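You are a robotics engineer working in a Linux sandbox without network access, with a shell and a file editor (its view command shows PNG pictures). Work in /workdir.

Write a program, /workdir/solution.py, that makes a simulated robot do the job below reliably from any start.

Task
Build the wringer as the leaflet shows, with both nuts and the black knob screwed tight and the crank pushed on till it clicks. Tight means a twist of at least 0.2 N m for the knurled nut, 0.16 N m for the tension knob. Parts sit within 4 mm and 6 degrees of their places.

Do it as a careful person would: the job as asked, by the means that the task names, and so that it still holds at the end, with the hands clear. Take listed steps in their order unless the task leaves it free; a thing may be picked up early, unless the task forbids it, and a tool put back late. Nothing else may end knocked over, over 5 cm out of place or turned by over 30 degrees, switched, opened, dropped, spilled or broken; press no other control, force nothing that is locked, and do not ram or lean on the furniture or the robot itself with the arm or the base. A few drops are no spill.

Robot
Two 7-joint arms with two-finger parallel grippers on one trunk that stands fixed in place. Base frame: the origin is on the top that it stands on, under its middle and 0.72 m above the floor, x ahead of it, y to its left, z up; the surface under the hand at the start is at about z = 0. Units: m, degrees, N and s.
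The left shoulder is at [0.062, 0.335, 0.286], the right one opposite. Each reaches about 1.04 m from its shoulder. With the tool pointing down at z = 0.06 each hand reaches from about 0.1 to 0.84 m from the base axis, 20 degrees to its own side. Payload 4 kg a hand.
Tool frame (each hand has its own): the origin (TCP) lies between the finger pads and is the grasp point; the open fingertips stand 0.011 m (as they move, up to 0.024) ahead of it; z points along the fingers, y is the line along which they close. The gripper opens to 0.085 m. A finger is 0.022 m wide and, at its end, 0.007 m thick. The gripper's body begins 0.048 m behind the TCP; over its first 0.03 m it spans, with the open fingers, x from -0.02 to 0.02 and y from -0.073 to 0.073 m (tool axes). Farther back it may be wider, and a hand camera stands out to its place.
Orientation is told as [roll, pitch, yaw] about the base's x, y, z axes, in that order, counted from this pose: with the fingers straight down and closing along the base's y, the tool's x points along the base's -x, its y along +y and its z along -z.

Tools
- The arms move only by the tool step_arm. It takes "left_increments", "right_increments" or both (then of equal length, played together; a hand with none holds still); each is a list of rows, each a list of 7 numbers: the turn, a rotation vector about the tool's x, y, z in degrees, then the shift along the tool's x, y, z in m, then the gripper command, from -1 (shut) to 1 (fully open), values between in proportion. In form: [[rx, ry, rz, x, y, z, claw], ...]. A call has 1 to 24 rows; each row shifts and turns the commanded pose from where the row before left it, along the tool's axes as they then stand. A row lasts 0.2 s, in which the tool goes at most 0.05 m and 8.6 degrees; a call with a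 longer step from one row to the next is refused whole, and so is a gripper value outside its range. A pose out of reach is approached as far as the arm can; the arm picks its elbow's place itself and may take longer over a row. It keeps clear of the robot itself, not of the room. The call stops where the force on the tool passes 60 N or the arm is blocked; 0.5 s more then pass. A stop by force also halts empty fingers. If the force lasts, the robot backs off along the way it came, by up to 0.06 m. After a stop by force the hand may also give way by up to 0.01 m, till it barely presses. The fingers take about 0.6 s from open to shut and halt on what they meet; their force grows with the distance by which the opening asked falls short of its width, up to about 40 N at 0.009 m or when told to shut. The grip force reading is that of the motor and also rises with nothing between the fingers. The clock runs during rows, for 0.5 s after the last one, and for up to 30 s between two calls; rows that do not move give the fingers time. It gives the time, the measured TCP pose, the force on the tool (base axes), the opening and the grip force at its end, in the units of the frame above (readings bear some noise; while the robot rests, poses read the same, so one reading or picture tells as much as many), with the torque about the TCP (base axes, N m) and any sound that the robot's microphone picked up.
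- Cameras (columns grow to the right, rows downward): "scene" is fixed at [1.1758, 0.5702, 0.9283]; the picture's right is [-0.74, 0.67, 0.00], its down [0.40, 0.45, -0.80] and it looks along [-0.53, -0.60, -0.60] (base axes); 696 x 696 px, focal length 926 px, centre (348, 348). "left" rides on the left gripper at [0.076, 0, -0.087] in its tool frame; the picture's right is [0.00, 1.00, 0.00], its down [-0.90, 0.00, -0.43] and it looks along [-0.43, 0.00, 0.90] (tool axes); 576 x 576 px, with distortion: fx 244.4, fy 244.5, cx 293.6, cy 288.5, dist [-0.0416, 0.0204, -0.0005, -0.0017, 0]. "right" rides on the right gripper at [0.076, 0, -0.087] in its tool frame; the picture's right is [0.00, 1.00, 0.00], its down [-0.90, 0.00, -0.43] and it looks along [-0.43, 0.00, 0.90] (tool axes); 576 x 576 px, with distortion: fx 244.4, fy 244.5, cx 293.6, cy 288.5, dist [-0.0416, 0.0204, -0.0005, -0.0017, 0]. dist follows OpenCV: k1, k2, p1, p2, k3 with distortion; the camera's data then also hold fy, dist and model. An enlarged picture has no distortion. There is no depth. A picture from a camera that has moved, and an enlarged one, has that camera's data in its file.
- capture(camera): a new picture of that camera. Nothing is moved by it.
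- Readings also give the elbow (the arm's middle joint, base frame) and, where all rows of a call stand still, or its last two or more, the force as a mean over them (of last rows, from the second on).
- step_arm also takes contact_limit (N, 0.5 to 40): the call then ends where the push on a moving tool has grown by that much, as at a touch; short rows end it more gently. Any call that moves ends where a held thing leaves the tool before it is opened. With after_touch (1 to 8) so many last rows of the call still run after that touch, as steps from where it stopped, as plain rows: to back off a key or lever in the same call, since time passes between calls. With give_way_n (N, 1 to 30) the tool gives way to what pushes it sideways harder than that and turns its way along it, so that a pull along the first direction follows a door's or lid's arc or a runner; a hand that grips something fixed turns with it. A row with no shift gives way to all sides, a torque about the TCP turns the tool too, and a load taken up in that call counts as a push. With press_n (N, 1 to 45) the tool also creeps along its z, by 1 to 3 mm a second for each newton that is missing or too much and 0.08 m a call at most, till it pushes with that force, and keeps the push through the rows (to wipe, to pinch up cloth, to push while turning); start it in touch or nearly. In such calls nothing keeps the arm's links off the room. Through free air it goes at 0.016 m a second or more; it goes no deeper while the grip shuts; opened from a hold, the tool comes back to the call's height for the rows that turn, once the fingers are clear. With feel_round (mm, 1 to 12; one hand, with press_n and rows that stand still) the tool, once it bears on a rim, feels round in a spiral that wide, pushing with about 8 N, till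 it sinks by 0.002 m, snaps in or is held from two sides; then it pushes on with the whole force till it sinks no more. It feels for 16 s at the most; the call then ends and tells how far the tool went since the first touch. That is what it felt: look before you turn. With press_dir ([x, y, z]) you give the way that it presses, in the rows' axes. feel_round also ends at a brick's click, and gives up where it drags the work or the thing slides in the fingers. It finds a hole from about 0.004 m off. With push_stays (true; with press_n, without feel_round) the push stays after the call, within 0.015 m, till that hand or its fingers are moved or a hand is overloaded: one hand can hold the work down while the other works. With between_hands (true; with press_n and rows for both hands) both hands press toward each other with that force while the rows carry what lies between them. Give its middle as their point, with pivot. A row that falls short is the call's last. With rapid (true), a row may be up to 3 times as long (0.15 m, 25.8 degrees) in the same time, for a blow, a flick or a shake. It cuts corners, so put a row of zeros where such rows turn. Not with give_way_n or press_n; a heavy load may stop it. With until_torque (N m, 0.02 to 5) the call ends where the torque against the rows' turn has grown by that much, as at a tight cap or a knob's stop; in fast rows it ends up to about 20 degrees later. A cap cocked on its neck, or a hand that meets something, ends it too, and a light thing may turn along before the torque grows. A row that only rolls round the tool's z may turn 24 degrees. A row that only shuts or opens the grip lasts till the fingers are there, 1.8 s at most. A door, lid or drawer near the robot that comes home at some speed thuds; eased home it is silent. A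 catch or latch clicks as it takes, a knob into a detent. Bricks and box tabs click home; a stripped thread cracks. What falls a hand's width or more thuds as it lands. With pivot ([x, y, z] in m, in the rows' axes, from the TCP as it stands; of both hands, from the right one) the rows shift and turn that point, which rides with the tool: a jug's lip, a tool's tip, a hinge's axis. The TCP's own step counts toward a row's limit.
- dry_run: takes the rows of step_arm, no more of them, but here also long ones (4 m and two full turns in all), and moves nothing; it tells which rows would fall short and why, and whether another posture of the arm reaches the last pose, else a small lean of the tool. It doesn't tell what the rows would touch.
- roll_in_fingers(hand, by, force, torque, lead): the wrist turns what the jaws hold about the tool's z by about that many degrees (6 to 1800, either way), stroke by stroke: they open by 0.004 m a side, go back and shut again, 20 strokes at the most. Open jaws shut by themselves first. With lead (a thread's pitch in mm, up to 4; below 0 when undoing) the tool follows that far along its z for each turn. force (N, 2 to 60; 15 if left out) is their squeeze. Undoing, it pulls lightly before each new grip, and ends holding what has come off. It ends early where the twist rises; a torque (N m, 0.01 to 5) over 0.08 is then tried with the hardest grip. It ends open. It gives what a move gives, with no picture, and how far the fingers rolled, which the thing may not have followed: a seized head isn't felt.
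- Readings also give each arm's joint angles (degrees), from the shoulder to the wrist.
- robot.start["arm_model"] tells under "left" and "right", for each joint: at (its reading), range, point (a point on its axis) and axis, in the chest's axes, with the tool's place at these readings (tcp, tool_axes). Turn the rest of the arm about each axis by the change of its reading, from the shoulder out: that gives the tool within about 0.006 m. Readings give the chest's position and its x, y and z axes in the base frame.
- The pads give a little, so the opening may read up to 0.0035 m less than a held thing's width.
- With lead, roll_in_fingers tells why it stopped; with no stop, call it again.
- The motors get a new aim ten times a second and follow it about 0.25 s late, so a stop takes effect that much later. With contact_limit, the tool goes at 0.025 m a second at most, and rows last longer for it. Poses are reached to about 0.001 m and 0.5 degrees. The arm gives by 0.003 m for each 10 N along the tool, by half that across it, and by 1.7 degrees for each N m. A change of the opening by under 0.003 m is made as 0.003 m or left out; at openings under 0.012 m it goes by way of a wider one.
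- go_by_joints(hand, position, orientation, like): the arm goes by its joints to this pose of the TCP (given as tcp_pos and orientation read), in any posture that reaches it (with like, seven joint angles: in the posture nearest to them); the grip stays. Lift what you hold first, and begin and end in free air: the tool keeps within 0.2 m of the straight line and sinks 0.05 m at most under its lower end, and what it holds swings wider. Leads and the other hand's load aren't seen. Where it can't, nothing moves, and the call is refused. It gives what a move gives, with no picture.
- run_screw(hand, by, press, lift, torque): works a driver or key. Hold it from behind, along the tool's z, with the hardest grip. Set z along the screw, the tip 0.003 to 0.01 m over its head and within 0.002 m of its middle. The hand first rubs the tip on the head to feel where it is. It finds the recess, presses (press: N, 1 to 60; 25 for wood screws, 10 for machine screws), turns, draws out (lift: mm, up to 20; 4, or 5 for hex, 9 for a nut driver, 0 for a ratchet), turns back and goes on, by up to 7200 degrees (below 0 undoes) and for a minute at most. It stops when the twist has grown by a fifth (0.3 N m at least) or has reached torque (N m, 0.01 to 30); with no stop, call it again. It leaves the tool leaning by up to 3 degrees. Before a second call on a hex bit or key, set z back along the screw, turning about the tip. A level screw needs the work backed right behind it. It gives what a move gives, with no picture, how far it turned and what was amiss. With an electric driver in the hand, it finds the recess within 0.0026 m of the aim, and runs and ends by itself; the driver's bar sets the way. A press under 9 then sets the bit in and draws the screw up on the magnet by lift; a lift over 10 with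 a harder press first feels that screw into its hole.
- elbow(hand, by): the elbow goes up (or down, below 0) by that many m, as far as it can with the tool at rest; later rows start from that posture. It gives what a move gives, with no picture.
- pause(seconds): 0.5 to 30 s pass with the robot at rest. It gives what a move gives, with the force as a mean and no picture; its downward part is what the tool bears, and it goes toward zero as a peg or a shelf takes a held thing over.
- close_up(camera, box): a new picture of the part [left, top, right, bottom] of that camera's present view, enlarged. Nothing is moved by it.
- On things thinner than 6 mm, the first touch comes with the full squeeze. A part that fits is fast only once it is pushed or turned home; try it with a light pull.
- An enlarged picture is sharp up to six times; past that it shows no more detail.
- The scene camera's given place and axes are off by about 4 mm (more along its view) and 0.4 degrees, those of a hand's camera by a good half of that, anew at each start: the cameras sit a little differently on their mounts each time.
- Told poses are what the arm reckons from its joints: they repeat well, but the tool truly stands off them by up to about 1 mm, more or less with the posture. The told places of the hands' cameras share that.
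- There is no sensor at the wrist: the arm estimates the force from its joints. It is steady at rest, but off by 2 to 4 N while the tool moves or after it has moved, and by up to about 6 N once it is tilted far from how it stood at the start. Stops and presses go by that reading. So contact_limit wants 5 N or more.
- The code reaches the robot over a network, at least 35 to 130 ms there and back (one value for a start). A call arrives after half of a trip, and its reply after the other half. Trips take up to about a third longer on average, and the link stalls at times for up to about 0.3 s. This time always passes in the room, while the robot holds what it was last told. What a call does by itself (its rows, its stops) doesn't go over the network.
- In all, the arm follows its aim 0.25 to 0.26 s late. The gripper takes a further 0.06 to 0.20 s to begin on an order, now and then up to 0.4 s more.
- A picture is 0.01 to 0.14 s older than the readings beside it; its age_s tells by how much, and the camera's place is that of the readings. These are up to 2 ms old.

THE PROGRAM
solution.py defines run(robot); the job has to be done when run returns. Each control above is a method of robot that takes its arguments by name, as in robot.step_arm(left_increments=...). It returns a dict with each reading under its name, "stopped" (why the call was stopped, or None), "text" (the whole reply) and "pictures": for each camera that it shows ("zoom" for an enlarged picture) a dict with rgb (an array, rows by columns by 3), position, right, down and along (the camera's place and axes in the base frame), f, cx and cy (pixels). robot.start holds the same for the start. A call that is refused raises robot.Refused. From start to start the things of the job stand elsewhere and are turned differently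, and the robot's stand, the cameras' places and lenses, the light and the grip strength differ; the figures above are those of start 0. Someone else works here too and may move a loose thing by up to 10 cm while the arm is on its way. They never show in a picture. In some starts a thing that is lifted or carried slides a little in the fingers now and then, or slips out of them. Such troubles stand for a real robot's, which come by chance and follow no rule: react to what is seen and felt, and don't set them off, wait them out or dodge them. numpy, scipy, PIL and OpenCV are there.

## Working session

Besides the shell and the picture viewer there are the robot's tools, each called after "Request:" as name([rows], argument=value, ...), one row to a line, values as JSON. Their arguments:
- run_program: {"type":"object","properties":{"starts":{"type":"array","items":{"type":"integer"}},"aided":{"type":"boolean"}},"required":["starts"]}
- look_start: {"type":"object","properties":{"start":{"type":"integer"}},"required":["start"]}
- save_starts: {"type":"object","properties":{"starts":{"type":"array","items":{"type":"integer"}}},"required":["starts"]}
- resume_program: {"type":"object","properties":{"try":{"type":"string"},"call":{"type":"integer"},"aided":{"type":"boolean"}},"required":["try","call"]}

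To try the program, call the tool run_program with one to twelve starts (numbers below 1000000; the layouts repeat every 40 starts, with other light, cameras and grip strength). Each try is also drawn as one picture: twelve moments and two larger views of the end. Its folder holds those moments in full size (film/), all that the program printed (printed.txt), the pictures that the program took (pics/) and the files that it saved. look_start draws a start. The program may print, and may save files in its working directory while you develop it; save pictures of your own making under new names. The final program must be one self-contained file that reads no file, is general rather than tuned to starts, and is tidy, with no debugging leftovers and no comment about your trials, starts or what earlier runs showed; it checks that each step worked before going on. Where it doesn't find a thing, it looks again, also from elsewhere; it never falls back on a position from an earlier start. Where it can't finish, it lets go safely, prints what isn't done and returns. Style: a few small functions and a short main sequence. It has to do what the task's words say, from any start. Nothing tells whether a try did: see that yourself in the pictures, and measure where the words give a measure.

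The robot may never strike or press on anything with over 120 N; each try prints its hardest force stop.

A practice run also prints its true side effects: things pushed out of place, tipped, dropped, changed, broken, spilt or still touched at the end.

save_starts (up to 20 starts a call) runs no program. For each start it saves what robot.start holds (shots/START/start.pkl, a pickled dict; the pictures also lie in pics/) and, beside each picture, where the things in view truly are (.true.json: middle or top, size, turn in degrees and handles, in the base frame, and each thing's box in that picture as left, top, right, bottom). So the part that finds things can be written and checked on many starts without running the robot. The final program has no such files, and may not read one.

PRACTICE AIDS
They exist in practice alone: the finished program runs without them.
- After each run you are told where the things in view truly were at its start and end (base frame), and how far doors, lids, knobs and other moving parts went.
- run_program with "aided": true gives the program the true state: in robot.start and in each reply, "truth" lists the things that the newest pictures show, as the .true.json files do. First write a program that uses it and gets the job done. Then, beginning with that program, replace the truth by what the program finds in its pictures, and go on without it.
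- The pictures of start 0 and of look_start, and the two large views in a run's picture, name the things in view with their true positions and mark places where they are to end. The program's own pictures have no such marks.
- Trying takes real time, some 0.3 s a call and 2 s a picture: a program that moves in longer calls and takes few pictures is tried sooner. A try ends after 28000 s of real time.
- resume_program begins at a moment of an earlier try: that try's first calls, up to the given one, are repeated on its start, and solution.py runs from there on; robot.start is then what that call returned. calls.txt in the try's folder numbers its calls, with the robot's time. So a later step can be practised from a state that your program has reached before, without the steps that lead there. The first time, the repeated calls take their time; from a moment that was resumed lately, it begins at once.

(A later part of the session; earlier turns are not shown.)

```bash
cd /workdir && cat src/30_gripper.py src/35_leaflet.py src/40_views.py
```

```text
# ---------------------------------------------------------------- the robot's own build

DOWN = pose(axes=np.diag([-1.0, 1.0, -1.0]))
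SHOULDER = np.array([60, 330, 285.8])
UPPER_ARM, FOREARM, WRIST_TO_TCP = 420.8, 314.4, 309.5
FULLY_OPEN = 85


def fingertip(opening):
    """How far the fingertips stand ahead of the TCP."""
    return np.sqrt(57.5 ** 2 - (opening / 2 - 5.7) ** 2) - 33


class PadEdges:
    """The edges of the finger pads that the hand's own camera always sees."""

    middle = np.zeros(3)

    def __init__(self, opening):
        lines = np.array([((11, 1.5, -36), (11, 1.5, -6)), ((11, 6.6, -36), (11, 6.6, -6)), ((11, 2.3, -37.4), (11, 6, -37.4)),
                          ((10.3, 1, -2.4), (10.3, 6, -2.4)), ((-11, 0, -34), (-11, 0, -7)), ((-5, 0, 0), (5, 0, 0))])
        lines = np.vstack([(lines + (0, opening / 2, fingertip(opening))) * (1, s, 1) for s in SIDES])
        self.points = np.vstack([np.linspace(a, b, 12) for a, b in lines])
        self.tangents = np.repeat(unit(lines[:, 1] - lines[:, 0]), 12, axis=0)

    def edges_from(self, *_):
        return self.points, self.tangents, np.ones(len(self.points), bool)


@lru_cache(None)
def fingers(opening):
    """Pads, links and palm in the tool's frame."""
    y, tip, knee = opening / 2, fingertip(opening), -60.5 - 0.325 * opening
    links = ((8, [(y + 7, tip - 2), (y + 15, tip - 10), (y + 17, tip - 38), (y + 3, tip - 38)]),
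             (13.5, [(y + 16, tip - 30), (y + 32, tip - 47), (68, knee), (62, knee - 7), (28, -90), (y + 3, tip - 38)]),
             (19.5, [(y + 2, tip - 42), (y + 12, tip - 42), (20, -82), (6, -74)]))
    pad = ((11, tip - 37.5), (11, tip - 3), (8, tip))
    pads = [np.array([(t * x, s * a, z) for t in SIDES for x, z in pad for a in (y, y + 7)]) for s in SIDES]
    pieces = [np.array([(t * x, s * a, b) for t in SIDES for a, b in outline]) for x, outline in links for s in SIDES]
    return Shape(pads + pieces + [box((-20, 20), (-25, 25), (-97, -50))], spacing=4)


WRIST = Shape([rod([(-78, 30), (-97, 38), (-142, 38)], sides=12), rod([(-142, 47), (-340, 47)], sides=12),
               box((-57, -30), (-22, 22), (-117, -78)), box((35, 100), (-14, 14), (-118, -76)),
               box((35, 82), (-47, 47), (-162, -138))], spacing=10)


def wrapped(degrees):
    return (degrees + 180) % 360 - 180


def wrist_from_shoulder(tool, side):
    return tool[:3, 3] - WRIST_TO_TCP * tool[:3, 2] - SHOULDER * (1, side, 1)


def posture(tool, side):
    """Joint angles for a pose with the elbow up and the wrist bent down, or None where the arm has no reach to spare."""
    wrist = wrist_from_shoulder(tool, side)
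    span = np.linalg.norm(wrist)
    from_trunk = np.hypot(wrist[0] + 20, max(wrist[2], 0)) if side * wrist[1] < -150 else np.inf
    if not 252 < span < 722 or from_trunk < 170:
        return None
    bend = np.degrees(np.arccos((span ** 2 - UPPER_ARM ** 2 - FOREARM ** 2) / (2 * UPPER_ARM * FOREARM)))
    lean = angle(wrist, Z) - np.degrees(np.arccos((span ** 2 + UPPER_ARM ** 2 - FOREARM ** 2) / (2 * UPPER_ARM * span)))
    bearing = np.degrees(np.arctan2(wrist[1], wrist[0]))
    rest = (turn(Z, bearing) @ turn(Y, lean + bend))[:3, :3].T @ tool[:3, :3] * (-1, -1, 1)
    swivel = np.degrees(np.arctan2(rest[1, 2], rest[0, 2]))
    rest = turn(Z, -swivel)[:3, :3] @ rest
    nod, roll = np.degrees(np.arctan2((rest[0, 2], rest[1, 0]), (rest[2, 2], rest[1, 1])))
    roll = wrapped(roll + swivel) - swivel
    if not 18 < nod < 110 or abs(swivel) > 115 or max(abs(roll), abs(roll + swivel)) > 160:
        return None
    return np.array([-side * bearing, lean, 0, bend, side * swivel, nod, side * roll])

# ---------------------------------------------------------------- the leaflet's steps, and the grips that serve them

NEAR_UPRIGHT = range(-30, 31, 10)


@dataclass(eq=False)
class Grip:
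    at: np.ndarray
    width: float
    cost: float


def pinches(centre, across, width, depth, tilts, cost=0.0, lead=0.0, aside=0.0):
    """Grips across a direction with the fingertips so deep past a centre; lead moves them toward the camera's side."""
    ahead = -X if across[2] else -Z
    return [Grip(pose(centre, np.c_[np.cross(s * across, ahead), s * across, ahead]) @ shift(lead) @ turn(Y, s * tilt)
                 @ shift(aside, 0, depth - fingertip(width)), width, cost) for tilt in tilts for s in SIDES]


def all_round(centre, across, width, depth, cost=0.0):
    """Grips from every side; the diagonal ones, which can turn a part over, also set off so as to clear the table."""
    diagonal = [pinches(centre, across, width, depth, (-135, -45, 45, 135), cost + 1.5, aside=aside) for aside in (-7, 7)]
    return sum(diagonal, pinches(centre, across, width, depth, [*range(-180, 180, 15), -5, 5], cost))


def along(height, width, depth, lead=0):
    """Grips across a long part: best deep and at its middle, else shallow or toward an end."""
    return [grip for y, off in ((0, 0), (-30, 2), (30, 2), (-60, 4), (60, 4)) for less, shallow in ((0, 0), (3.5, 1))
            for grip in pinches((0, y, height), X, width, depth - less, NEAR_UPRIGHT, off + shallow, lead)]


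def side_on(grips, centre):
    """Grips, dearer where the hand's camera would look down the part's axis and so not see how it leans."""
    return [replace(grip, cost=grip.cost + 8 * (angle(apply(grip.at, (76, 0, -87)) - centre, Z) < 30)) for grip in grips]


def slanted(grips, degrees, corner):
    """Grips rolled about one long edge of a plate, so that they pinch it from corner to corner."""
    return [Grip(shift(*corner) @ turn(Y, degrees) @ shift(*-np.array(corner)) @ grip.at, grip.width, grip.cost) for grip in grips]


@dataclass(eq=False)
class Step:
    """A part's seats in the frame, how long its way in is, the poses (leeway) in which it may be let go there,
    the fitted part that it goes onto (name, tip and play), the pitch of its thread, how far off its seat it may be seen,
    and the poses on the kit board's rack, if it has to be taken from there."""

    kind: Kind
    seats: list
    entry: float
    grips: list
    leeway: list = field(default_factory=lambda: [np.eye(4)])
    lean: float = 32
    way: np.ndarray = field(default_factory=lambda: -Z)
    onto: tuple = None
    pitch: float = 0.0
    slack: float = 3.8
    rack: list = ()


def pair(x, z):
    return [shift(x, -125, z), shift(-x, 125, z)]


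ROLLED = [turn(Y, tilt) for tilt in (0, -8, 8, 15)]
LEAFLET = [
    Step(KINDS["drip pan"], [shift(z=25)], 5, along(14, 58, 7), [np.eye(4), shift(z=3.5) @ turn(Y, 7), shift(z=6.5) @ turn(Y, 13)]),
    Step(KINDS["fork"], pair(0, 79), 120, all_round((0, 0, 55), Y, 22, 3.5) + all_round((0, 0, 45), X, 42, 5, 1), lean=20),
    Step(KINDS["drive roller"], [shift(z=94)], 111, along(0, 42, 10), ROLLED),
    Step(KINDS["pressure roller"], [shift(z=136)], 69, along(0, 42, 10), ROLLED),
    Step(KINDS["block"], pair(0, 141.3), 58, all_round((0, 0, 16), Y, 22, 5) + all_round((0, 0, 11), X, 42, 4, 1), lean=20),
    Step(KINDS["buffer"], pair(0, 163), 36, pinches((0, 0, 8), Y, 22, 4, NEAR_UPRIGHT) + all_round((0, 0, 8), Y, 22, 2, 1)
         + pinches((0, 0, 8), Z, 16, 1, (0,), 2), lean=20, onto=("block", (0, 0, 45), (0.6, 1, 0.3, 2, 2, 1))),
    Step(KINDS["bar"], [shift(z=179)], 20, along(4, 26, 6, 20)),
    Step(KINDS["bridge"], [shift(z=199)], 26, along(7, 60, 7, 20)),
    Step(KINDS["nut"], pair(23, 219), 6, pinches((0, 0, 10), Y, 27, 4, NEAR_UPRIGHT) + all_round((0, 0, 10), Y, 27, 2.5, 0.7)
         + pinches((0, 0, 7.5), Z, 15, 1, (0,), 2), turns(Z, 24), lean=50, pitch=1),
    Step(KINDS["knob"], [shift(z=196.5)], 17, side_on(all_round((0, 0, 38), X, 35, 5) + all_round((0, 0, 38), Y, 38, 5, 1), 38 * Z)
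         + [grip for across in (X, Y) for grip in pinches((0, 0, 11), across, 8, 5, (-105, -90, -75, 75, 90, 105), 4)],
         turns(Z, 24), lean=50, pitch=1.25),
    Step(KINDS["feed board"], [shift(62, 0, 101)], 9, slanted(pinches((0.35, 0, 8), X, 46.7, 5, (-15, 0, 15), 0, 18), 10, (-23, 0, 8))
         + along(4, 46, 6), [shift(z=6) @ turn(Y, 16)], rack=[shift(85, -293, 17) @ turn(Z, s * 90) for s in SIDES]),
    Step(KINDS["crank"], [shift(0, 142, 94)], 17, pinches((0, 13, 0), X, 21, 10, range(-45, -14, 5)) + all_round((0, 54, -58.8), Z, 21, 3, 1),
         lean=50, way=-Y, onto=("drive roller", (0, 159, 0), (0.6, 1.2, 0.3, 0.1, 0.1, 0.3)), slack=15),
]
HOLDER_AT = shift(153, 325, 9)
STOW = replace(next(step for step in LEAFLET if step.kind.name == "knob"), seats=[HOLDER_AT @ shift(z=4)], entry=24,
               onto=("holder", (0, 0, 28), (2, 2, 0.5, 0.1, 0.1, 0.1)), slack=8)

# ---------------------------------------------------------------- pictures, and shapes fitted to their edges

TILE = 576
SWELL = 0.2  # how far blur may push a whole outline in or out
BOARD_SPOTS = np.array([(x, y, 9) for x in range(-65, 240, 12) for y in range(-420, 425, 12) if abs(y) > 155], float)


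def camera_pose(picture):
    axes = Rotation.from_matrix(np.c_[picture["right"], picture["down"], picture["along"]]).as_matrix()
    return pose(1000 * np.array(picture["position"]), axes)


class View:
    """Enlarged pictures from one spot, joined into one, with the camera and the hand that took them."""

    def __init__(self, tiles, mount, correction, opening):
        self.camera, self.tool = camera_pose(tiles[-1]) @ correction, camera_pose(tiles[-1]) @ inverse(mount)
        self.eye, self.f, self.blockers = self.camera[:3, 3], tiles[-1]["f"], [(fingers(opening), self.tool)]
        centres = np.array([(t["cx"] - 0.5, t["cy"] - 0.5) for t in tiles])
        scales = np.array([self.f / t["f"] for t in tiles])
        self.centre = centres[0] * scales[0]
        self.size = np.rint(self.centre - centres[-1] + TILE).astype(int)
        self.projection = np.c_[self.f * np.eye(3, 2), (*self.centre, 1)] @ inverse(self.camera)[:3]
        ramp = np.minimum(np.arange(1, TILE + 1), np.arange(TILE, 0, -1)).astype(np.float32)
        fade, total = np.outer(ramp, ramp)[..., None], 1e-3
        for tile, centre, scale in zip(tiles, centres, scales):
            placing = np.c_[scale * np.eye(2), self.centre - scale * centre]
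            total = total + cv2.warpAffine(np.dstack([tile["rgb"] * fade / 255, fade]), placing, self.size.tolist())
        self.rgb = total[..., :3] / total[..., 3:]
        self.lab = cv2.GaussianBlur(cv2.cvtColor(self.rgb, cv2.COLOR_RGB2Lab) * np.float32((1, 1.5, 1.5)), (0, 0), 0.8)

    def project(self, points):
        if not points.size:
            return points[..., :2]
        return cv2.perspectiveTransform(points.reshape(1, -1, 3), self.projection).reshape(*points.shape[:-1], 2)

    def sample(self, image, points):
        return cv2.remap(image, self.project(np.float32(points)), None, cv2.INTER_NEAREST)

    def scale(self, points):
        """Pixels to the millimetre at these points."""
        return self.f / np.maximum((points - self.eye) @ self.camera[:3, 2], 1)

    def shows(self, points, others=()):
        pixels = self.project(points)
        shown = ((pixels > 4) & (pixels < self.size - 5)).all(1) & (self.scale(points) < self.f / 10)
        for shape, at in [*self.blockers, *others]:
            shown[shown] = ~shape.hides(apply(inverse(at), points[shown]), apply(inverse(at), self.eye), 0.2)
        return shown

    def edges(self, shape, at, others=(), most=900):
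        """A shape's visible edge points, their outward normals in the picture, and which are outline."""
        points, tangents, outline = shape.edges_from(apply(inverse(at), self.eye), most)
        points, tangents = apply(at, points), tangents @ at[:3, :3].T
        along = self.project(points + tangents) - self.project(points)
        shown = self.shows(points, others) & (np.linalg.norm(along, axis=1) > 0.25 * self.scale(points))
        return points[shown], unit(along[shown, ::-1] * (-1, 1)), outline[shown]

    def nearest_edges(self, points, normals, reach):
        """How far along each normal the likeliest edge lies (mm), and how clear it is (0 to 1)."""
        scale = self.scale(points)[:, None]
        reach = np.maximum(reach * scale, 2)
        steps = np.arange(-int(reach.max()) - 2, int(reach.max()) + 3)
        line = self.project(points)[:, None] + steps[:, None] * normals[:, None]
        beside = normals[:, None, ::-1] * (2, -2)
        profile = sum(cv2.remap(self.lab, np.float32(line + k * beside), None, cv2.INTER_LINEAR, borderMode=cv2.BORDER_REPLICATE)
                      for k in (-1, 0, 1)) / 3
        slope = np.linalg.norm(profile[:, 2:] - profile[:, :-2], axis=2) / 2
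        before, here, after = slope[:, :-2], slope[:, 1:-1], slope[:, 2:]
        offset = steps[2:-2] + 0.5 * (before - after) / np.minimum(before - 2 * here + after, -1e-6)
        clarity = np.clip((here - 0.7) / 3, 0, 1) * ((here > before) & (here >= after) & (np.abs(offset) < reach))
        best = (np.arange(len(points)), (clarity * np.minimum(here, 8) ** 0.3 * np.exp(-1.5 * (offset / reach) ** 2)).argmax(1))
        return np.where(clarity[best] > 0, offset[best] / scale[:, 0], 0), clarity[best]

    def tint(self, colour, board, explained):
        """Where the picture has a colour, leaving out things that are known to have it."""
        logs = np.log(cv2.GaussianBlur(self.rgb, (0, 0), 1.2) + 0.02)
        white = np.log((0.8, 0.75, 0.67))
        if board is not None:
            spots = apply(board, BOARD_SPOTS)
            spots = spots[self.shows(spots)]
            white = np.median(self.sample(logs, spots[None])[0], axis=0) if len(spots) > 30 else white
        tones = cv2.transform(logs - np.float32(white), np.array([(1, -1, 0), (0, -1, 1), (1 / 3, 1 / 3, 1 / 3)]))
        mask = cv2.inRange(tones, *np.transpose(colour))
        for shape, at in explained:
            for piece in shape.pieces:
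                outline = cv2.convexHull(np.int32(np.clip(self.project(apply(at, piece)), -9999, 9999)))
                cv2.polylines(cv2.fillConvexPoly(mask, outline, 0), [outline], True, 0, 5)
        return np.float32(mask) / 255

    def pulls(self, points, normals):
        """How far each edge moves along its normal for a shift of its point."""
        slant = ((self.project(points) - self.centre) * normals).sum(1) / self.f
        return np.c_[normals, -slant] @ self.camera[:3, :3].T


def refine(shape, start, views, spread, reach, others=(), axes=np.eye(3)):
    """Move a shape till its edges lie on those in the views; spread tells how far it may shift along and turn about the axes."""
    pivot = pose(apply(start, shape.middle), axes)
    stiffness = np.diag(1 / np.square([*spread, SWELL]))
    step, at = np.zeros(6), start
    for window in np.geomspace(reach, min(reach, 0.7), 2 + int(2.5 * np.log2(1 + reach))):
        rows, offsets, weights = [], [], []
        for view in views:
            points, normals, outline = view.edges(shape, at, others)
            if len(points):
                offset, clarity = view.nearest_edges(points, normals, window)
                pull = view.pulls(points, normals) @ axes
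                rows.append(np.c_[pull, np.radians(np.cross(apply(inverse(pivot), points) - step[:3], pull)), outline])
                offsets.append(offset)
                weights.append(clarity * min(1, 60 / len(points)) / (0.15 + 0.4 / view.scale(points)) ** 2)
        if not rows:
            break
        rows, offsets, weights, change = np.vstack(rows), np.hstack(offsets), np.hstack(weights), np.zeros(7)
        for tolerance in (window, window / 2, window / 3):
            weighted = rows.T * weights / (1 + ((offsets - rows @ change) / tolerance) ** 2) ** 2
            change = np.linalg.solve(weighted @ rows + stiffness, weighted @ offsets - stiffness @ np.r_[step, 0])
        step = step + change[:6]
        at = pivot @ twist(step) @ inverse(pivot) @ start
    return at


def support(shape, at, views, others=()):
    """The share of a shape's visible edges that the views show where they should be, and how much edge that is."""
    found, total = 0.0, 1.0
    for view in views:
        points, normals, outline = view.edges(shape, at, others)
        if len(points):
            offset, clarity = view.nearest_edges(points, normals, 1.2)
            sector = np.int32(np.arctan2(*normals.T) * 4 / np.pi + 4.5) % 8
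            weight = np.where(outline, 1, 0.5) / np.sqrt(np.bincount(sector)[sector] + 3)
            found += weight @ (np.sqrt(clarity) * np.exp(-0.5 * (offset / (0.3 + 0.6 / view.scale(points))) ** 2))
            total += weight.sum()
    return found / total, total


def camera_correction(view, opening):
    """How a hand's camera truly sits, told by where it sees the pads; None if it doesn't see them well."""
    pads, view.blockers = PadEdges(opening), []
    for offset in sorted(itertools.product((-3.5, 0, 3.5), (-3.5, 0, 3.5), (-7, -3.5, 0, 3.5, 7)), key=np.linalg.norm):
        seen = refine(pads, view.tool @ shift(*offset), [view], (9, 9, 9, 0.1, 0.1, 0.1), 2.5, axes=view.tool[:3, :3])
        if support(pads, seen, [view])[0] > 0.75:
            return inverse(view.camera) @ view.tool @ inverse(seen) @ view.camera
    return None
```

```bash
cd /workdir && cat src/45_search.py src/50_arm.py src/55_bench.py
```

```text
# ---------------------------------------------------------------- finding parts

LOOSELY = (7, 7, 7, 14, 14, 14)
FLOORS = (0, 9)  # the heights of the table and of the kit board


def lowest(shape, at):
    return apply(at, shape.corners)[:, 2].min()


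def laid(kind, rest, floor):
    """Where a part's anchor lies from its origin, and how high the origin is, when it rests on a floor."""
    return apply(rest, kind.shape.pieces[0].mean(0)), floor - lowest(kind.shape, rest)


def colour_patches(kind, views, tints, middle, reach, floor):
    """Groups of spots over the bench, the clearest first, where a part's colour stands out."""
    step = np.clip(kind.shape.radius / 22, 2.2, 6)
    line = np.arange(-reach, reach, step)
    anchor, height = laid(kind, kind.rests[0][0], floor)
    grid = np.stack(np.meshgrid(middle[0] + line, middle[1] + line, anchor[2] + height), -1)[:, :, 0]
    share = np.mean([view.sample(tint, grid) for view, tint in zip(views, tints)], axis=0)
    near, far = (cv2.GaussianBlur(share, (0, 0), kind.girth / step * k) for k in (0.2, 0.9))
    count, labels = cv2.connectedComponents(np.uint8(near - far > 0.1))
    patches = [p for p in (labels == i for i in range(1, count)) if p.sum() * step ** 2 > 0.2 * kind.girth * kind.shape.radius]
    patches.sort(key=lambda p: -(near - far)[p].max())
    return [grid[p][::1 + p.sum() // 500] for p in patches[:6]]


def outline_scores(kind, view, layers, at, moves):
    """How well a part's edges part its colour from the surroundings, for each of the shifts from a pose."""
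    points, normals, outline = view.edges(kind.shape, at, most=100)
    if len(points) < 8:
        return np.zeros(len(moves))
    across = np.clip(kind.shape.radius / 35, 1.4, 4) * normals @ view.camera[:3, :2].T
    shifts = np.tile(np.float32(moves), len(points))
    inner, outer = (view.sample(layers, (shifts + np.float32(points + s * across).ravel()).reshape(len(moves), -1, 3)) for s in (-1, 1))
    contrast = np.minimum(cv2.transform(cv2.absdiff(inner, outer), np.array([(1, 1, 1, 0)]) / 15), 1)
    return (contrast * (0.5 + inner[..., 3]) - 0.4 * outline * outer[..., 3]).mean(1) - 0.4


def rough_poses(kind, views, tints, spots, floors):
    """The likeliest poses over these spots, a few for each way that the part may rest."""
    sight = unit(np.mean([view.eye for view in views], axis=0) - spots.mean(0))
    poses, layers = [], [np.dstack([view.lab, tint]) for view, tint in zip(views, tints)]
    for group in kind.rests:
        ranked = []
        for rest, floor in itertools.product(group, floors):
            anchor, height = laid(kind, rest, floor)
            places = spots + sight * (anchor[2] + height - spots[0, 2]) / sight[2] - anchor
            at = pose(places.mean(0)) @ rest
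            score = sum(outline_scores(kind, *seen, at, places - at[:3, 3]) for seen in zip(views, layers))
            ranked.append((score.max(), pose(places[score.argmax()]) @ rest))
        poses += sorted(ranked, key=lambda r: -r[0])[:max(2, 6 // len(kind.rests))]
    best = max(score for score, _ in poses)
    return [at for score, at in poses if score > max(0.45 * best, 0.05)]


@dataclass
class Fit:
    at: np.ndarray
    share: float
    amount: float

    @property
    def merit(self):
        return (self.share - 0.35) * np.sqrt(self.amount)

    @property
    def evidence(self):
        return self.share * self.amount


def fit(shape, start, views, others, spread=LOOSELY, axes=np.eye(3)):
    at = refine(shape, start, views, spread, min(np.clip(shape.radius / 18, 3, 7), 1.5 * max(spread[:3])), others, axes)
    return Fit(at, *support(shape, at, views, others))


def best(fits):
    return max(fits, key=lambda f: f.merit, default=None)


def shaken(shape, found, views, others, spread=LOOSELY, axes=None):
    """A doubtful fit tried anew from poses round it, for as long as that helps."""
    while found.share < 0.7:
        pivot = pose(apply(found.at, shape.middle), found.at[:3, :3] if axes is None else axes)
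        squares = np.square(apply(inverse(pivot) @ found.at, shape.corners)).max(0)
        strides = np.minimum(spread, np.r_[9, 9, 9, 1200 / np.sqrt(squares.sum() - squares)])
        starts = [pivot @ twist(s * step) @ inverse(pivot) @ found.at for step in np.diag(strides) for s in SIDES if step.sum() > 1.6]
        other = best(fit(shape, start, views, others, spread, pivot[:3, :3]) for start in starts)
        if other.merit < found.merit + 0.1:
            break
        found = other
    return found


def turned_round(shape, found, views, others):
    """The best of a fit and those with the part turned end for end or, if it is small, upside down."""
    turnings = [(0 * X, Z), (shape.middle, Z)]
    if shape.radius < 50:
        turnings += itertools.product((shape.middle, shape.pieces[0].mean(0)), (X, Y))
    fits = [found] + [fit(shape, found.at @ pose(centre) @ turn(axis, 180) @ pose(-centre), views, others) for centre, axis in turnings]
    return max(fits, key=lambda f: f.merit - 0.1 * min(5, *np.abs(lowest(shape, f.at) - np.array(FLOORS))))


def settled(kind, found, views, others):
    """The fit with the part lying square on one of its sides, if the views bear that out as well."""
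    at = max((found.at @ twin for twin in kind.twins), key=lambda at: np.abs(at[2, :3]).max())
    upward = np.abs(at[2, :3]).argmax()
    pivot = pose(apply(at, kind.shape.middle))
    square = pivot @ swing(at[:3, upward] * np.sign(at[2, upward]), Z) @ inverse(pivot) @ at
    square = fit(kind.shape, square, views, others, (7, 7, 7, 0.02, 0.02, 14))
    return square if square.share > found.share - 0.03 and square.merit > 0.85 * found.merit else found


def polished(kind, found, views, others):
    return settled(kind, turned_round(kind.shape, shaken(kind.shape, found, views, others), views, others), views, others)


def coloured_share(shape, at, views, tints, others):
    """How much of the inside of a shape's outline has the right colour."""
    samples = []
    for view, tint in zip(views, tints):
        points, normals, outline = view.edges(shape, at, others, 200)
        if outline.any():
            inside = points - np.clip(shape.radius / 25, 1.5, 4) * normals @ view.camera[:3, :2].T
            samples += [view.sample(tint, inside[None, outline]).mean()]
    return np.mean(samples or [0])


def find(kind, views, middle, reach, board, others, explained, floors=FLOORS):
    """The best fit for a part of this kind within reach of a spot, or None."""
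    tints, fits = [view.tint(kind.colour, board, explained) for view in views], []

    def plausible(found):
        return -8 < lowest(kind.shape, found.at) - floors[0] < 34 and coloured_share(kind.shape, found.at, views, tints, others) > 0.15

    levels = (floors[0] + 11,) if kind.shape.radius > 90 else floors
    for spots in colour_patches(kind, views, tints, middle, reach, levels[:2][-1]):
        fits += filter(plausible, [fit(kind.shape, at, views, others) for at in rough_poses(kind, views, tints, spots, levels)])
        if fits and best(fits).share > 0.7:
            break
    if not fits:
        return None
    found = polished(kind, best(fits), views, others)
    return found if plausible(found) and found.merit > 0.9 else None

# ---------------------------------------------------------------- moving a hand

ROW_SHIFT, ROW_TURN, MOST_ROWS = 45, 8, 24
HEADROOM, ALOFT = 30, 380
PARKED = {"left": shift(300, 520, ALOFT) @ turn(Z, 180) @ DOWN, "right": shift(480, -450, ALOFT + 20) @ turn(Z, 180) @ DOWN}


class Mishap(Exception):
    """Something went otherwise than planned."""


def between(start, goal, pace=ROW_SHIFT):
    """Poses a row apart on the straight way to the goal."""
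    step = untwist(inverse(start) @ goal)
    count = int(max(np.linalg.norm(step[:3]) / pace, np.linalg.norm(step[3:]) / ROW_TURN)) + 1
    return [start @ twist(step * (i + 1) / count) for i in range(count)]


def coordinates(tool, side, roll=0.0):
    """Position, lean and heading of a pose; on the way between two such the wrist doesn't wind past its stop."""
    lean, wrist = swing(-Z, tool[:3, 2]), wrist_from_shoulder(tool, side)
    ahead = (inverse(lean) @ tool)[:3, 0]
    bearing, expected = np.degrees(np.arctan2((ahead[1], wrist[1]), (ahead[0], wrist[0]))) - (0, roll)
    return np.r_[tool[:3, 3], untwist(lean)[3:], expected + wrapped(bearing - expected)]


def pose_at(place):
    return twist(place[:6]) @ turn(Z, place[6] + 180) @ DOWN


def arched(line, points, bodies):
    """The corners of the lowest arch over a line of coordinates on which the hand's points clear all bodies."""
    corners = [apply(at, shape.corners) for shape, at in bodies]
    low, high = np.array([c.min(0) for c in corners]) - HEADROOM, np.array([c.max(0) for c in corners]) + HEADROOM
    lifts = []
    for place in line:
        moved = apply(pose_at(place), points)[:, None]
        over = ((moved > low) & (moved < high))[..., :2].all(2)
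        lifts.append(max(0, (over * (high - moved)[..., 2]).max()))
    tops = [0]
    while tops[-1] < len(line) - 1:
        last = tops[-1]
        tops.append(max(range(len(line) - 1, last, -1), key=lambda i: (lifts[i] - lifts[last]) / (i - last)))
    return [line[i] + lifts[i] * np.eye(7)[2] for i in tops]


class Hand:
    def __init__(self, robot, name):
        self.robot, self.name, self.side = robot, name, 1 if name == "left" else -1
        self.reply, self.command, self.load = robot.start, FULLY_OPEN, None
        self.lost, self.clicked, self.barred = False, False, []
        picture = robot.start["pictures"][name]
        self.f, self.centre = picture["f"], (picture["cx"], picture["cy"])
        self.mount, self.correction = inverse(self.pose) @ camera_pose(picture), np.eye(4)

    def reading(self, name):
        return np.array(self.reply[f"{self.name}_{name}"])

    @property
    def pose(self):
        axes = Rotation.from_euler("xyz", self.reading("orientation"), degrees=True).as_matrix()
        return pose(1000 * self.reading("tcp_pos"), axes) @ DOWN

    @property
    def opening(self):
        return 1000 * self.reading("grip_width")

    def call(self, control, **arguments):
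        """Use a control of the robot; tells why it was stopped, if it was."""
        try:
            self.reply = getattr(self.robot, control)(**arguments)
        except self.robot.Refused as refusal:
            raise Mishap(f"the robot refused ({refusal})") from refusal
        self.clicked |= "snap" in str(self.reply.get("heard"))
        self.lost = bool(self.load) and (self.opening < self.command + 1.5 or "left the tool" in (self.reply["stopped"] or ""))
        if self.lost:
            raise Mishap(f"the {self.load.kind.name} slipped out")
        return self.reply["stopped"]

    def follow(self, poses, **options):
        """Go through the poses, a row for each; False if the arm was stopped or fell short on the way."""
        poses = [row for a, b in zip([self.pose, *poses], poses) for row in between(a, b)]
        steps = [untwist(inverse(a) @ b) for a, b in zip([self.pose, *poses], poses)]
        rows = [np.r_[step[3:], step[:3] / 1000, 2 * self.command / FULLY_OPEN - 1].tolist() for step in steps]
        return not any(self.call("step_arm", **{f"{self.name}_increments": rows[first:first + MOST_ROWS]}, **options)
                       or "out of reach" in self.reply["text"] for first in range(0, len(rows), MOST_ROWS))

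    def move(self, goal, pace=ROW_SHIFT, **options):
        return self.follow(between(self.pose, goal, pace), **options)

    def grip(self, opening):
        self.command = float(np.clip(opening, 0, FULLY_OPEN))
        self.follow([self.pose])

    def is_near(self, goal, distance, degrees):
        return close(self.pose, goal, distance, degrees)

    def joints_for(self, tool):
        """The posture for a pose; None if it is out of reach or the arm has fallen short of such a pose before."""
        return None if any(close(tool, other, 90, 30) for other in self.barred) else posture(tool, self.side)

    def swing_to(self, goal):
        """Go by the joints, into the posture with the elbow up."""
        orientation = Rotation.from_matrix((goal @ DOWN)[:3, :3]).as_euler("xyz", degrees=True)
        self.call("go_by_joints", hand=self.name, position=(goal[:3, 3] / 1000).tolist(), orientation=orientation.tolist(),
                  like=posture(goal, self.side).tolist())

    def route(self, goal, bodies):
        """Poses a row apart that lead up, over the bodies and down to the goal."""
        points = np.vstack([fingers(round(self.opening)).skin[::9], WRIST.corners]
                           + ([apply(self.load.at, self.load.kind.shape.skin[::5])] if self.load else []))
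        start = coordinates(self.pose, self.side, self.side * self.reading("joint angles")[6])
        end = coordinates(goal, self.side)
        arch = arched(np.linspace(start, end, 25), points, bodies)
        corners, poses = [start, arch[0], *arch, arch[-1], end, end], []
        for a, b in zip(corners, corners[1:]):
            count = int(max(np.linalg.norm((b - a)[:3]) / ROW_SHIFT, (np.linalg.norm((b - a)[3:6]) + abs(b - a)[6]) / ROW_TURN)) + 1
            poses += [pose_at(place) for place in np.linspace(a, b, count + 1)[1:]]
        return poses

    def is_wound(self):
        """Whether the wrist has flipped over or the shoulder has swung round, which leaves little room to turn."""
        joints = self.reading("joint angles")
        return joints[5] < 0 or max(abs(joints[0]), abs(joints[4])) > 145

    def park(self, bodies):
        """Go up and aside, and take the resting posture there."""
        for _ in range(3):
            if self.follow(self.route(PARKED[self.name], bodies)):
                break
        if self.pose[2, 3] > ALOFT - 80:
            self.swing_to(PARKED[self.name])

    def travel(self, goal, bodies):
        for attempt in range(3):
            if attempt == 2 or self.is_wound():
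                self.park(bodies)
            if not self.follow(self.route(goal, bodies)) and self.reply["stopped"]:
                raise Mishap(f"the {self.name} arm was stopped on its way")
            joints = posture(self.pose, self.side)
            if joints is not None and 1000 * self.reading("elbow")[2] < SHOULDER[2] + UPPER_ARM * np.cos(np.radians(joints[1])) - 40:
                self.call("elbow", hand=self.name, by=0.3)
            if self.is_near(goal, 12, 4) and (attempt or not self.is_wound()):
                return
        self.barred.append(goal)
        raise Mishap(f"the {self.name} arm fell short")

    def look(self, points):
        """An enlarged view of these points through the hand's camera."""
        seen = apply(inverse(self.pose @ self.mount @ self.correction), points)
        pixels = np.clip(self.f * seen[:, :2] / np.maximum(seen[:, 2:], 20) + self.centre, 0, TILE)
        span = int(np.clip(np.ptp(pixels, axis=0).max() + 8, TILE / 6, TILE))
        corner = np.clip((pixels.min(0) + pixels.max(0) - span) / 2, 0, TILE - span).astype(int)
        size = span if span < 260 else span // 2 + 4
        offsets = sorted({0, span - size})
        tiles = [self.robot.close_up(camera=self.name, box=np.r_[corner + (u, v), corner + (u, v) + size].tolist())["pictures"]["zoom"]
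                 for v in offsets for u in offsets]
        return View(tiles, self.mount, self.correction, round(self.opening))

    def viewpoint(self, target, height, aside):
        """A pose in reach from which the camera faces the target."""
        outward = unit((target - SHOULDER * (1, self.side, 1)) * (1, 1, 0))
        for back in sorted(range(-200, 600, 20), key=abs):
            eye = target * (1, 1, 0) + height * Z + aside * np.cross(Z, outward) - back * outward
            tool = shift(*eye) @ swing((-0.09, 0, -1), target - eye) @ turn(Z, 180) @ DOWN @ shift(*-self.mount[:3, 3])
            if self.joints_for(tool) is not None:
                return tool
        raise Mishap("there is no place to look from")

    def calibrate(self):
        """Find how the camera truly sits on the hand; False if its pads don't show well enough here."""
        view = self.look(apply(self.pose, PadEdges(self.opening).points))
        correction = camera_correction(view, self.opening)
        if correction is not None:
            self.correction = self.correction @ correction
        return correction is not None

# ---------------------------------------------------------------- what stands where

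KEEP_OUT = Shape([box((-400, -125), (-640, 60), (0, 330)), box((-400, 400), (-700, -610), (0, 900))], spacing=40)
FRAME_SPOTS = ((420, -305, 0), (420, -50, 0), (420, -560, 0), (420, 200, 0))
SURE, LIKELY = 0.6, 0.45
PLATE_TOP, BRIDGE_TOP = 23.5, 213


class Bench:
    """The kit board, the frame, the loose parts (base frame) and the fitted ones (the frame's own frame)."""

    def __init__(self):
        self.board = self.frame = None
        self.loose, self.fitted, self.last_seen = [], [Part(KINDS["holder"], HOLDER_AT)], {}

    def parts(self, without=None):
        placed = [(part.kind, self.frame @ part.at) for part in self.fitted if part is not without]
        return [(KINDS["frame"], self.frame)] + placed + [(part.kind, part.at) for part in self.loose if part is not without]

    def standing(self, without=None):
        """The shape and pose of all that stands above the kit board."""
        return [(shape, self.board) for shape in (CRADLE, RACKS)] + [(kind.shape, at) for kind, at in self.parts(without)]

    def bodies(self, without=None):
        return [(BOARD, np.eye(4))] if self.board is None else [(BOARD, self.board)] + self.standing(without)

    def is_bridged(self):
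        return any(part.kind.name == "bridge" for part in self.fitted)

    def missing(self):
        needed = {step.kind: len(step.seats) for step in LEAFLET}
        return [kind for kind in KINDS.values() for _ in range(needed.get(kind, 0) - sum(p.kind is kind for p in self.loose + self.fitted))]

    def forget(self, part):
        self.loose.remove(part)
        self.last_seen[part.kind] = apply(part.at, part.kind.shape.middle)

    def search(self, kind, views, middle, reach, without=None):
        explained = [(other.shape, at) for other, at in self.parts(without) if other.colour == kind.colour]
        floors = (BRIDGE_TOP,) if middle[2] >= BRIDGE_TOP else (*FLOORS, PLATE_TOP) if kind in self.last_seen else FLOORS
        return find(kind, views, middle, reach, self.board, self.standing(without), explained, floors)


def two_views(hand, bench, spot, height, reach, asides=(-70, 70)):
    views = []
    for aside in sorted(asides, key=lambda a: np.linalg.norm((hand.viewpoint(spot, height, a) - hand.pose)[:3, 3])):
        hand.travel(hand.viewpoint(spot, height, aside), bench.bodies())
        views.append(hand.look(spot + box((-reach, reach), (-reach, reach), (0, 40))))
    return views


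def find_frame(hand, bench):
    """Look over the bench till the frame is found; returns the views that show it."""
    calibrated = False
    for height, spot in itertools.product((480, 410), np.array(FRAME_SPOTS, float)):
        hand.swing_to(hand.viewpoint(spot, height, -70))
        calibrated = calibrated or hand.calibrate()
        views = two_views(hand, bench, spot, height, 330)
        found = find(KINDS["frame"], views, spot, 260, None, [], [])
        if calibrated and found and found.share > LIKELY + 0.07:
            bench.frame = bench.board = level(found.at)
            return views
    raise Mishap("the frame is nowhere to be seen")


def note_parts(bench, kinds, views, spot, reach, least):
    for kind in kinds:
        found = bench.search(kind, views, spot, reach)
        if found and found.share > least:
            bench.loose.append(Part(kind, found.at))


def take_stock(hand, bench):
    """Find the frame, then each part, first at the end of the kit board where its kind is laid out."""
    views = {MIDDLE: find_frame(hand, bench)}
    for zone in (MIDDLE, RIGHT_END, LEFT_END):
        spot = apply(bench.board, zone)
        views[zone] = views.get(zone) or two_views(hand, bench, spot, 410, 200)
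        note_parts(bench, [kind for kind in bench.missing() if kind.zone == zone], views[zone], spot, 260, LIKELY)
    for zone in views:
        note_parts(bench, [kind for kind in bench.missing() if kind.zone != zone], views[zone], apply(bench.board, zone), 260, SURE)


def look_for(hand, bench, kind):
    """Search for a part, first where it was last, then all over the bench from ever other places."""
    zones = [apply(bench.board, zone) for zone in dict.fromkeys((kind.zone, MIDDLE, LEFT_END, RIGHT_END))]
    spots = [(zone, 410, 240) for zone in zones]
    spots += [(zone + (x, y, 0), 290, 170) for zone in zones for x in (90, -90) for y in (100, -100)]
    if kind in bench.last_seen:
        fallen = [(bench.last_seen[kind] * (1, 1, 0), 410, 200)]
        if bench.is_bridged():
            fallen.append((bench.frame[:3, 3] * (1, 1, 0) + BRIDGE_TOP * Z, 490, 140))
        spots = sorted(fallen, key=lambda spot: np.linalg.norm(spot[0] - bench.last_seen[kind])) + spots
    for spot, height, reach in spots:
        note_parts(bench, [k for k in bench.missing() if k is kind], two_views(hand, bench, spot, height, reach), spot, reach + 20, LIKELY)
        if kind not in bench.missing():
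            return
    raise Mishap(f"no {kind.name} is to be seen")
```

```bash
cd /workdir && cat src/60_plan.py
```

```text
# ---------------------------------------------------------------- choosing a grip

STAND_OFF, HOVER, RELEASE = 70, 22, 8
MOST_LEAN, RELAY, TOO_DEAR = 58, 10, 40


@dataclass
class Plan:
    """Grip the part, taken as its twin, with the fingers so wide, and bring it to the goal (in the frame's own frame)."""

    cost: float
    part: Part = None
    grip: Grip = None
    twin: np.ndarray = None
    opening: float = 0.0
    goal: np.ndarray = None
    seats: bool = False

    @property
    def tool(self):
        return self.part.at @ self.twin @ self.grip.at


def gap(shape, at, other, other_at):
    """How near the edges of one shape come to another, up to 20 mm."""
    points = apply(inverse(other_at) @ at, shape.skin)
    points = points[((points > other.corners.min(0) - 20) & (points < other.corners.max(0) + 20)).all(1)]
    return min(other.distance(points).min(), 20) if len(points) else 20


def clearance(tool, opening, bodies):
    """How near the hand comes to the table or to any of the bodies."""
    least = 20
    for shape in (fingers(round(opening)), WRIST):
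        middle = apply(tool, shape.middle)
        near = [(other, at) for other, at in bodies if other.distance(apply(inverse(at), middle[None]))[0] < shape.radius + 20]
        least = min(least, lowest(shape, tool),
                    *(gap(shape, tool, other, at) for other, at in near), *(gap(other, at, shape, tool) for other, at in near))
    return least


def crowding(stations, bodies):
    """The cost of passing close to things at these (pose, opening) stations."""
    least = 20
    for tool, opening in stations:
        least = min(least, clearance(tool, opening, bodies))
        if least < -2:
            return np.inf
    return (max(0, 4 - least) / 2) ** 2


def lean(tool):
    return np.degrees(np.arccos(np.clip(-tool[..., 2, 2], -1, 1)))


def strain(tools, hand):
    """The cost for the arm of the first pose, provided that it reaches them all."""
    postures = [hand.joints_for(tool) for tool in tools]
    if any(joints is None for joints in postures):
        return np.inf
    bend, roll = postures[0][3], abs(postures[0][6]) / 130
    return 0.1 + (lean(tools[0]) / 20) ** 2 + roll ** 4 + 0.1 * roll + (max(0, bend - 130) / 7) ** 2


def cheapest(options, rest_of_cost):
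    """The (cost, item) that costs least, from (least possible cost, item) options; the rest is worked out only as needed."""
    chosen = (np.inf, None)
    for least, item in sorted(options, key=lambda option: option[0]):
        if least >= min(chosen[0], TOO_DEAR):
            break
        cost = least + rest_of_cost(item)
        chosen = (cost, item) if cost < chosen[0] else chosen
    return chosen


def way_to_take(kind, at, grip, bodies, hand):
    """The cost of closing a grip on a part that lies at a pose, and the twin and opening to do it with."""
    def cost_of(option):
        tool, opening = at @ option[0] @ grip.at, option[1]
        return crowding([(tool, opening)] + [(tool @ shift(z=-back), opening) for back in (15, 40, STAND_OFF)], bodies + [(kind.shape, at)]) \
            + crowding([(tool, grip.width), (shift(z=30) @ tool, grip.width), (shift(z=90) @ tool, grip.width)], bodies)

    options = []
    for twin in kind.twins:
        tool = at @ twin @ grip.at
        if lean(tool) < MOST_LEAN:
            cost = strain([tool, tool @ shift(z=-STAND_OFF), shift(z=60) @ tool], hand)
            options += [(cost + extra, (twin, min(grip.width + room, FULLY_OPEN))) for room, extra in ((17, 0), (9, 0.7))]
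    return cheapest(options, cost_of)


def way_to_leave(goals, grip, way, entry, most_lean, bodies, hand):
    """The cost of bringing a gripped part in along its way to the best of the goals, and which of them that is."""
    def cost_of(index):
        tool = goals[index] @ grip.at
        coming = [(pose(-way * rise) @ tool, grip.width) for rise in np.arange(0, entry + HOVER, 20)]
        return crowding([(tool @ shift(z=-back), grip.width + RELEASE) for back in (0, 15, 40)] + coming, bodies)

    tools = [goal @ grip.at for goal in goals]
    return cheapest([(strain([tool, pose(-way * (entry + HOVER)) @ tool], hand), index)
                     for index, tool in enumerate(tools) if lean(tool) < most_lean], cost_of)


def obstacles(bench, without):
    return bench.bodies(without) + [(KEEP_OUT, bench.board)]


def free_spot(bench, part, hand):
    """A spot on the kit board with room round it, in easy reach."""
    spots = apply(bench.board, [(x, y, 9) for x in range(-30, 210, 15) for y in range(-385, 390, 15)])
    taken = np.vstack([apply(at, shape.skin[::3])[:, :2] for shape, at in bench.standing(part)])
    room = cKDTree(taken).query(spots[:, :2])[0]
    from_frame = np.linalg.norm(spots - bench.frame[:3, 3], axis=1)
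    span = np.linalg.norm((spots - SHOULDER * (1, hand.side, 1))[:, :2], axis=1)
    merit = np.minimum(room, part.kind.shape.radius + 45) + np.minimum(from_frame, 270) / 2 - np.abs(span - 520) / 12
    return spots[np.where(room > min(part.kind.shape.radius + 12, room.max() - 1), merit, -np.inf).argmax()]


def lying_places(bench, part, ups, hand):
    """The poses, all round, in which a part can lie at a free spot with one of these directions upward."""
    shape, spot = part.kind.shape, free_spot(bench, part, hand)
    places = [pose(spot - apply(rest, shape.middle) * (1, 1, 0) - Z * lowest(shape, rest)) @ rest for rest in sum(resting(*ups, step=30), [])]
    return [at for at in places if all(min(gap(shape, at, *other), gap(*other, shape, at)) > 3 for other in bench.standing(part))]


def cheapest_path(costs, weigh):
    """The nodes on the way from the first node to the last; costs holds hopes, which weigh(a, b) corrects as needed."""
    weighed = set()
    while True:
        totals, before = dijkstra(costs, indices=0, return_predecessors=True)
        path = [len(costs) - 1]
        while path[0] > 0:
            path.insert(0, before[path[0]])
        if path[0] < 0:
            return np.inf, []
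        fresh = [edge for edge in zip(path, path[1:]) if edge not in weighed]
        if not fresh:
            return totals[-1], path
        weighed.add(fresh[0])
        costs[fresh[0]] = weigh(*fresh[0])


def plan_step(bench, step, seat, part, hand):
    """The first move of the easiest series that brings a part to its seat, if need be by laying it down in between."""
    kind, bodies = part.kind, obstacles(bench, part)
    ups = [*kind.ups] + [part.at[2, :3]] * all(angle(up, part.at[2, :3]) > 10 for up in kind.ups)
    places = [part.at] + lying_places(bench, part, ups, hand) + [bench.board @ at for at in step.rack]
    nodes, choices = [*places, *step.grips, None], {}
    ends = {index: ([at], -Z, 0, MOST_LEAN, RELAY) for index, at in enumerate(places) if index}
    ends[len(nodes) - 1] = ([bench.frame @ seat @ leeway for leeway in step.leeway], bench.frame[:3, :3] @ step.way, step.entry, step.lean, 0)

    def hope(poses, most_lean):
        leans = lean(np.array(poses)[:, None] @ np.array([grip.at for grip in step.grips])).min(0)
        return np.where(leans < most_lean, (leans / 20) ** 2 + 0.5, np.inf)

    def weigh(a, b):
        if a < len(places):
            cost, choices[a, b] = way_to_take(kind, nodes[a], nodes[b], bodies, hand)
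            return cost + nodes[b].cost
        goals, way, entry, most_lean, extra = ends[b]
        cost, choices[a, b] = way_to_leave(goals, nodes[a], way, entry, most_lean, bodies, hand)
        return cost + extra

    costs, grips = np.full((len(nodes), len(nodes)), np.inf), slice(len(places), -1)
    for index, at in enumerate(places):
        costs[index, grips] = hope(at @ np.array(kind.twins), MOST_LEAN) + [grip.cost for grip in step.grips]
    for index, (goals, _, _, most_lean, extra) in ends.items():
        costs[grips, index] = hope(goals, most_lean) + extra
    cost, path = cheapest_path(costs, weigh)
    if not path:
        return Plan(cost)
    goal = ends[path[2]][0][choices[path[1], path[2]]]
    return Plan(cost, part, nodes[path[1]], *choices[0, path[1]], inverse(bench.frame) @ goal, len(path) == 3)
```

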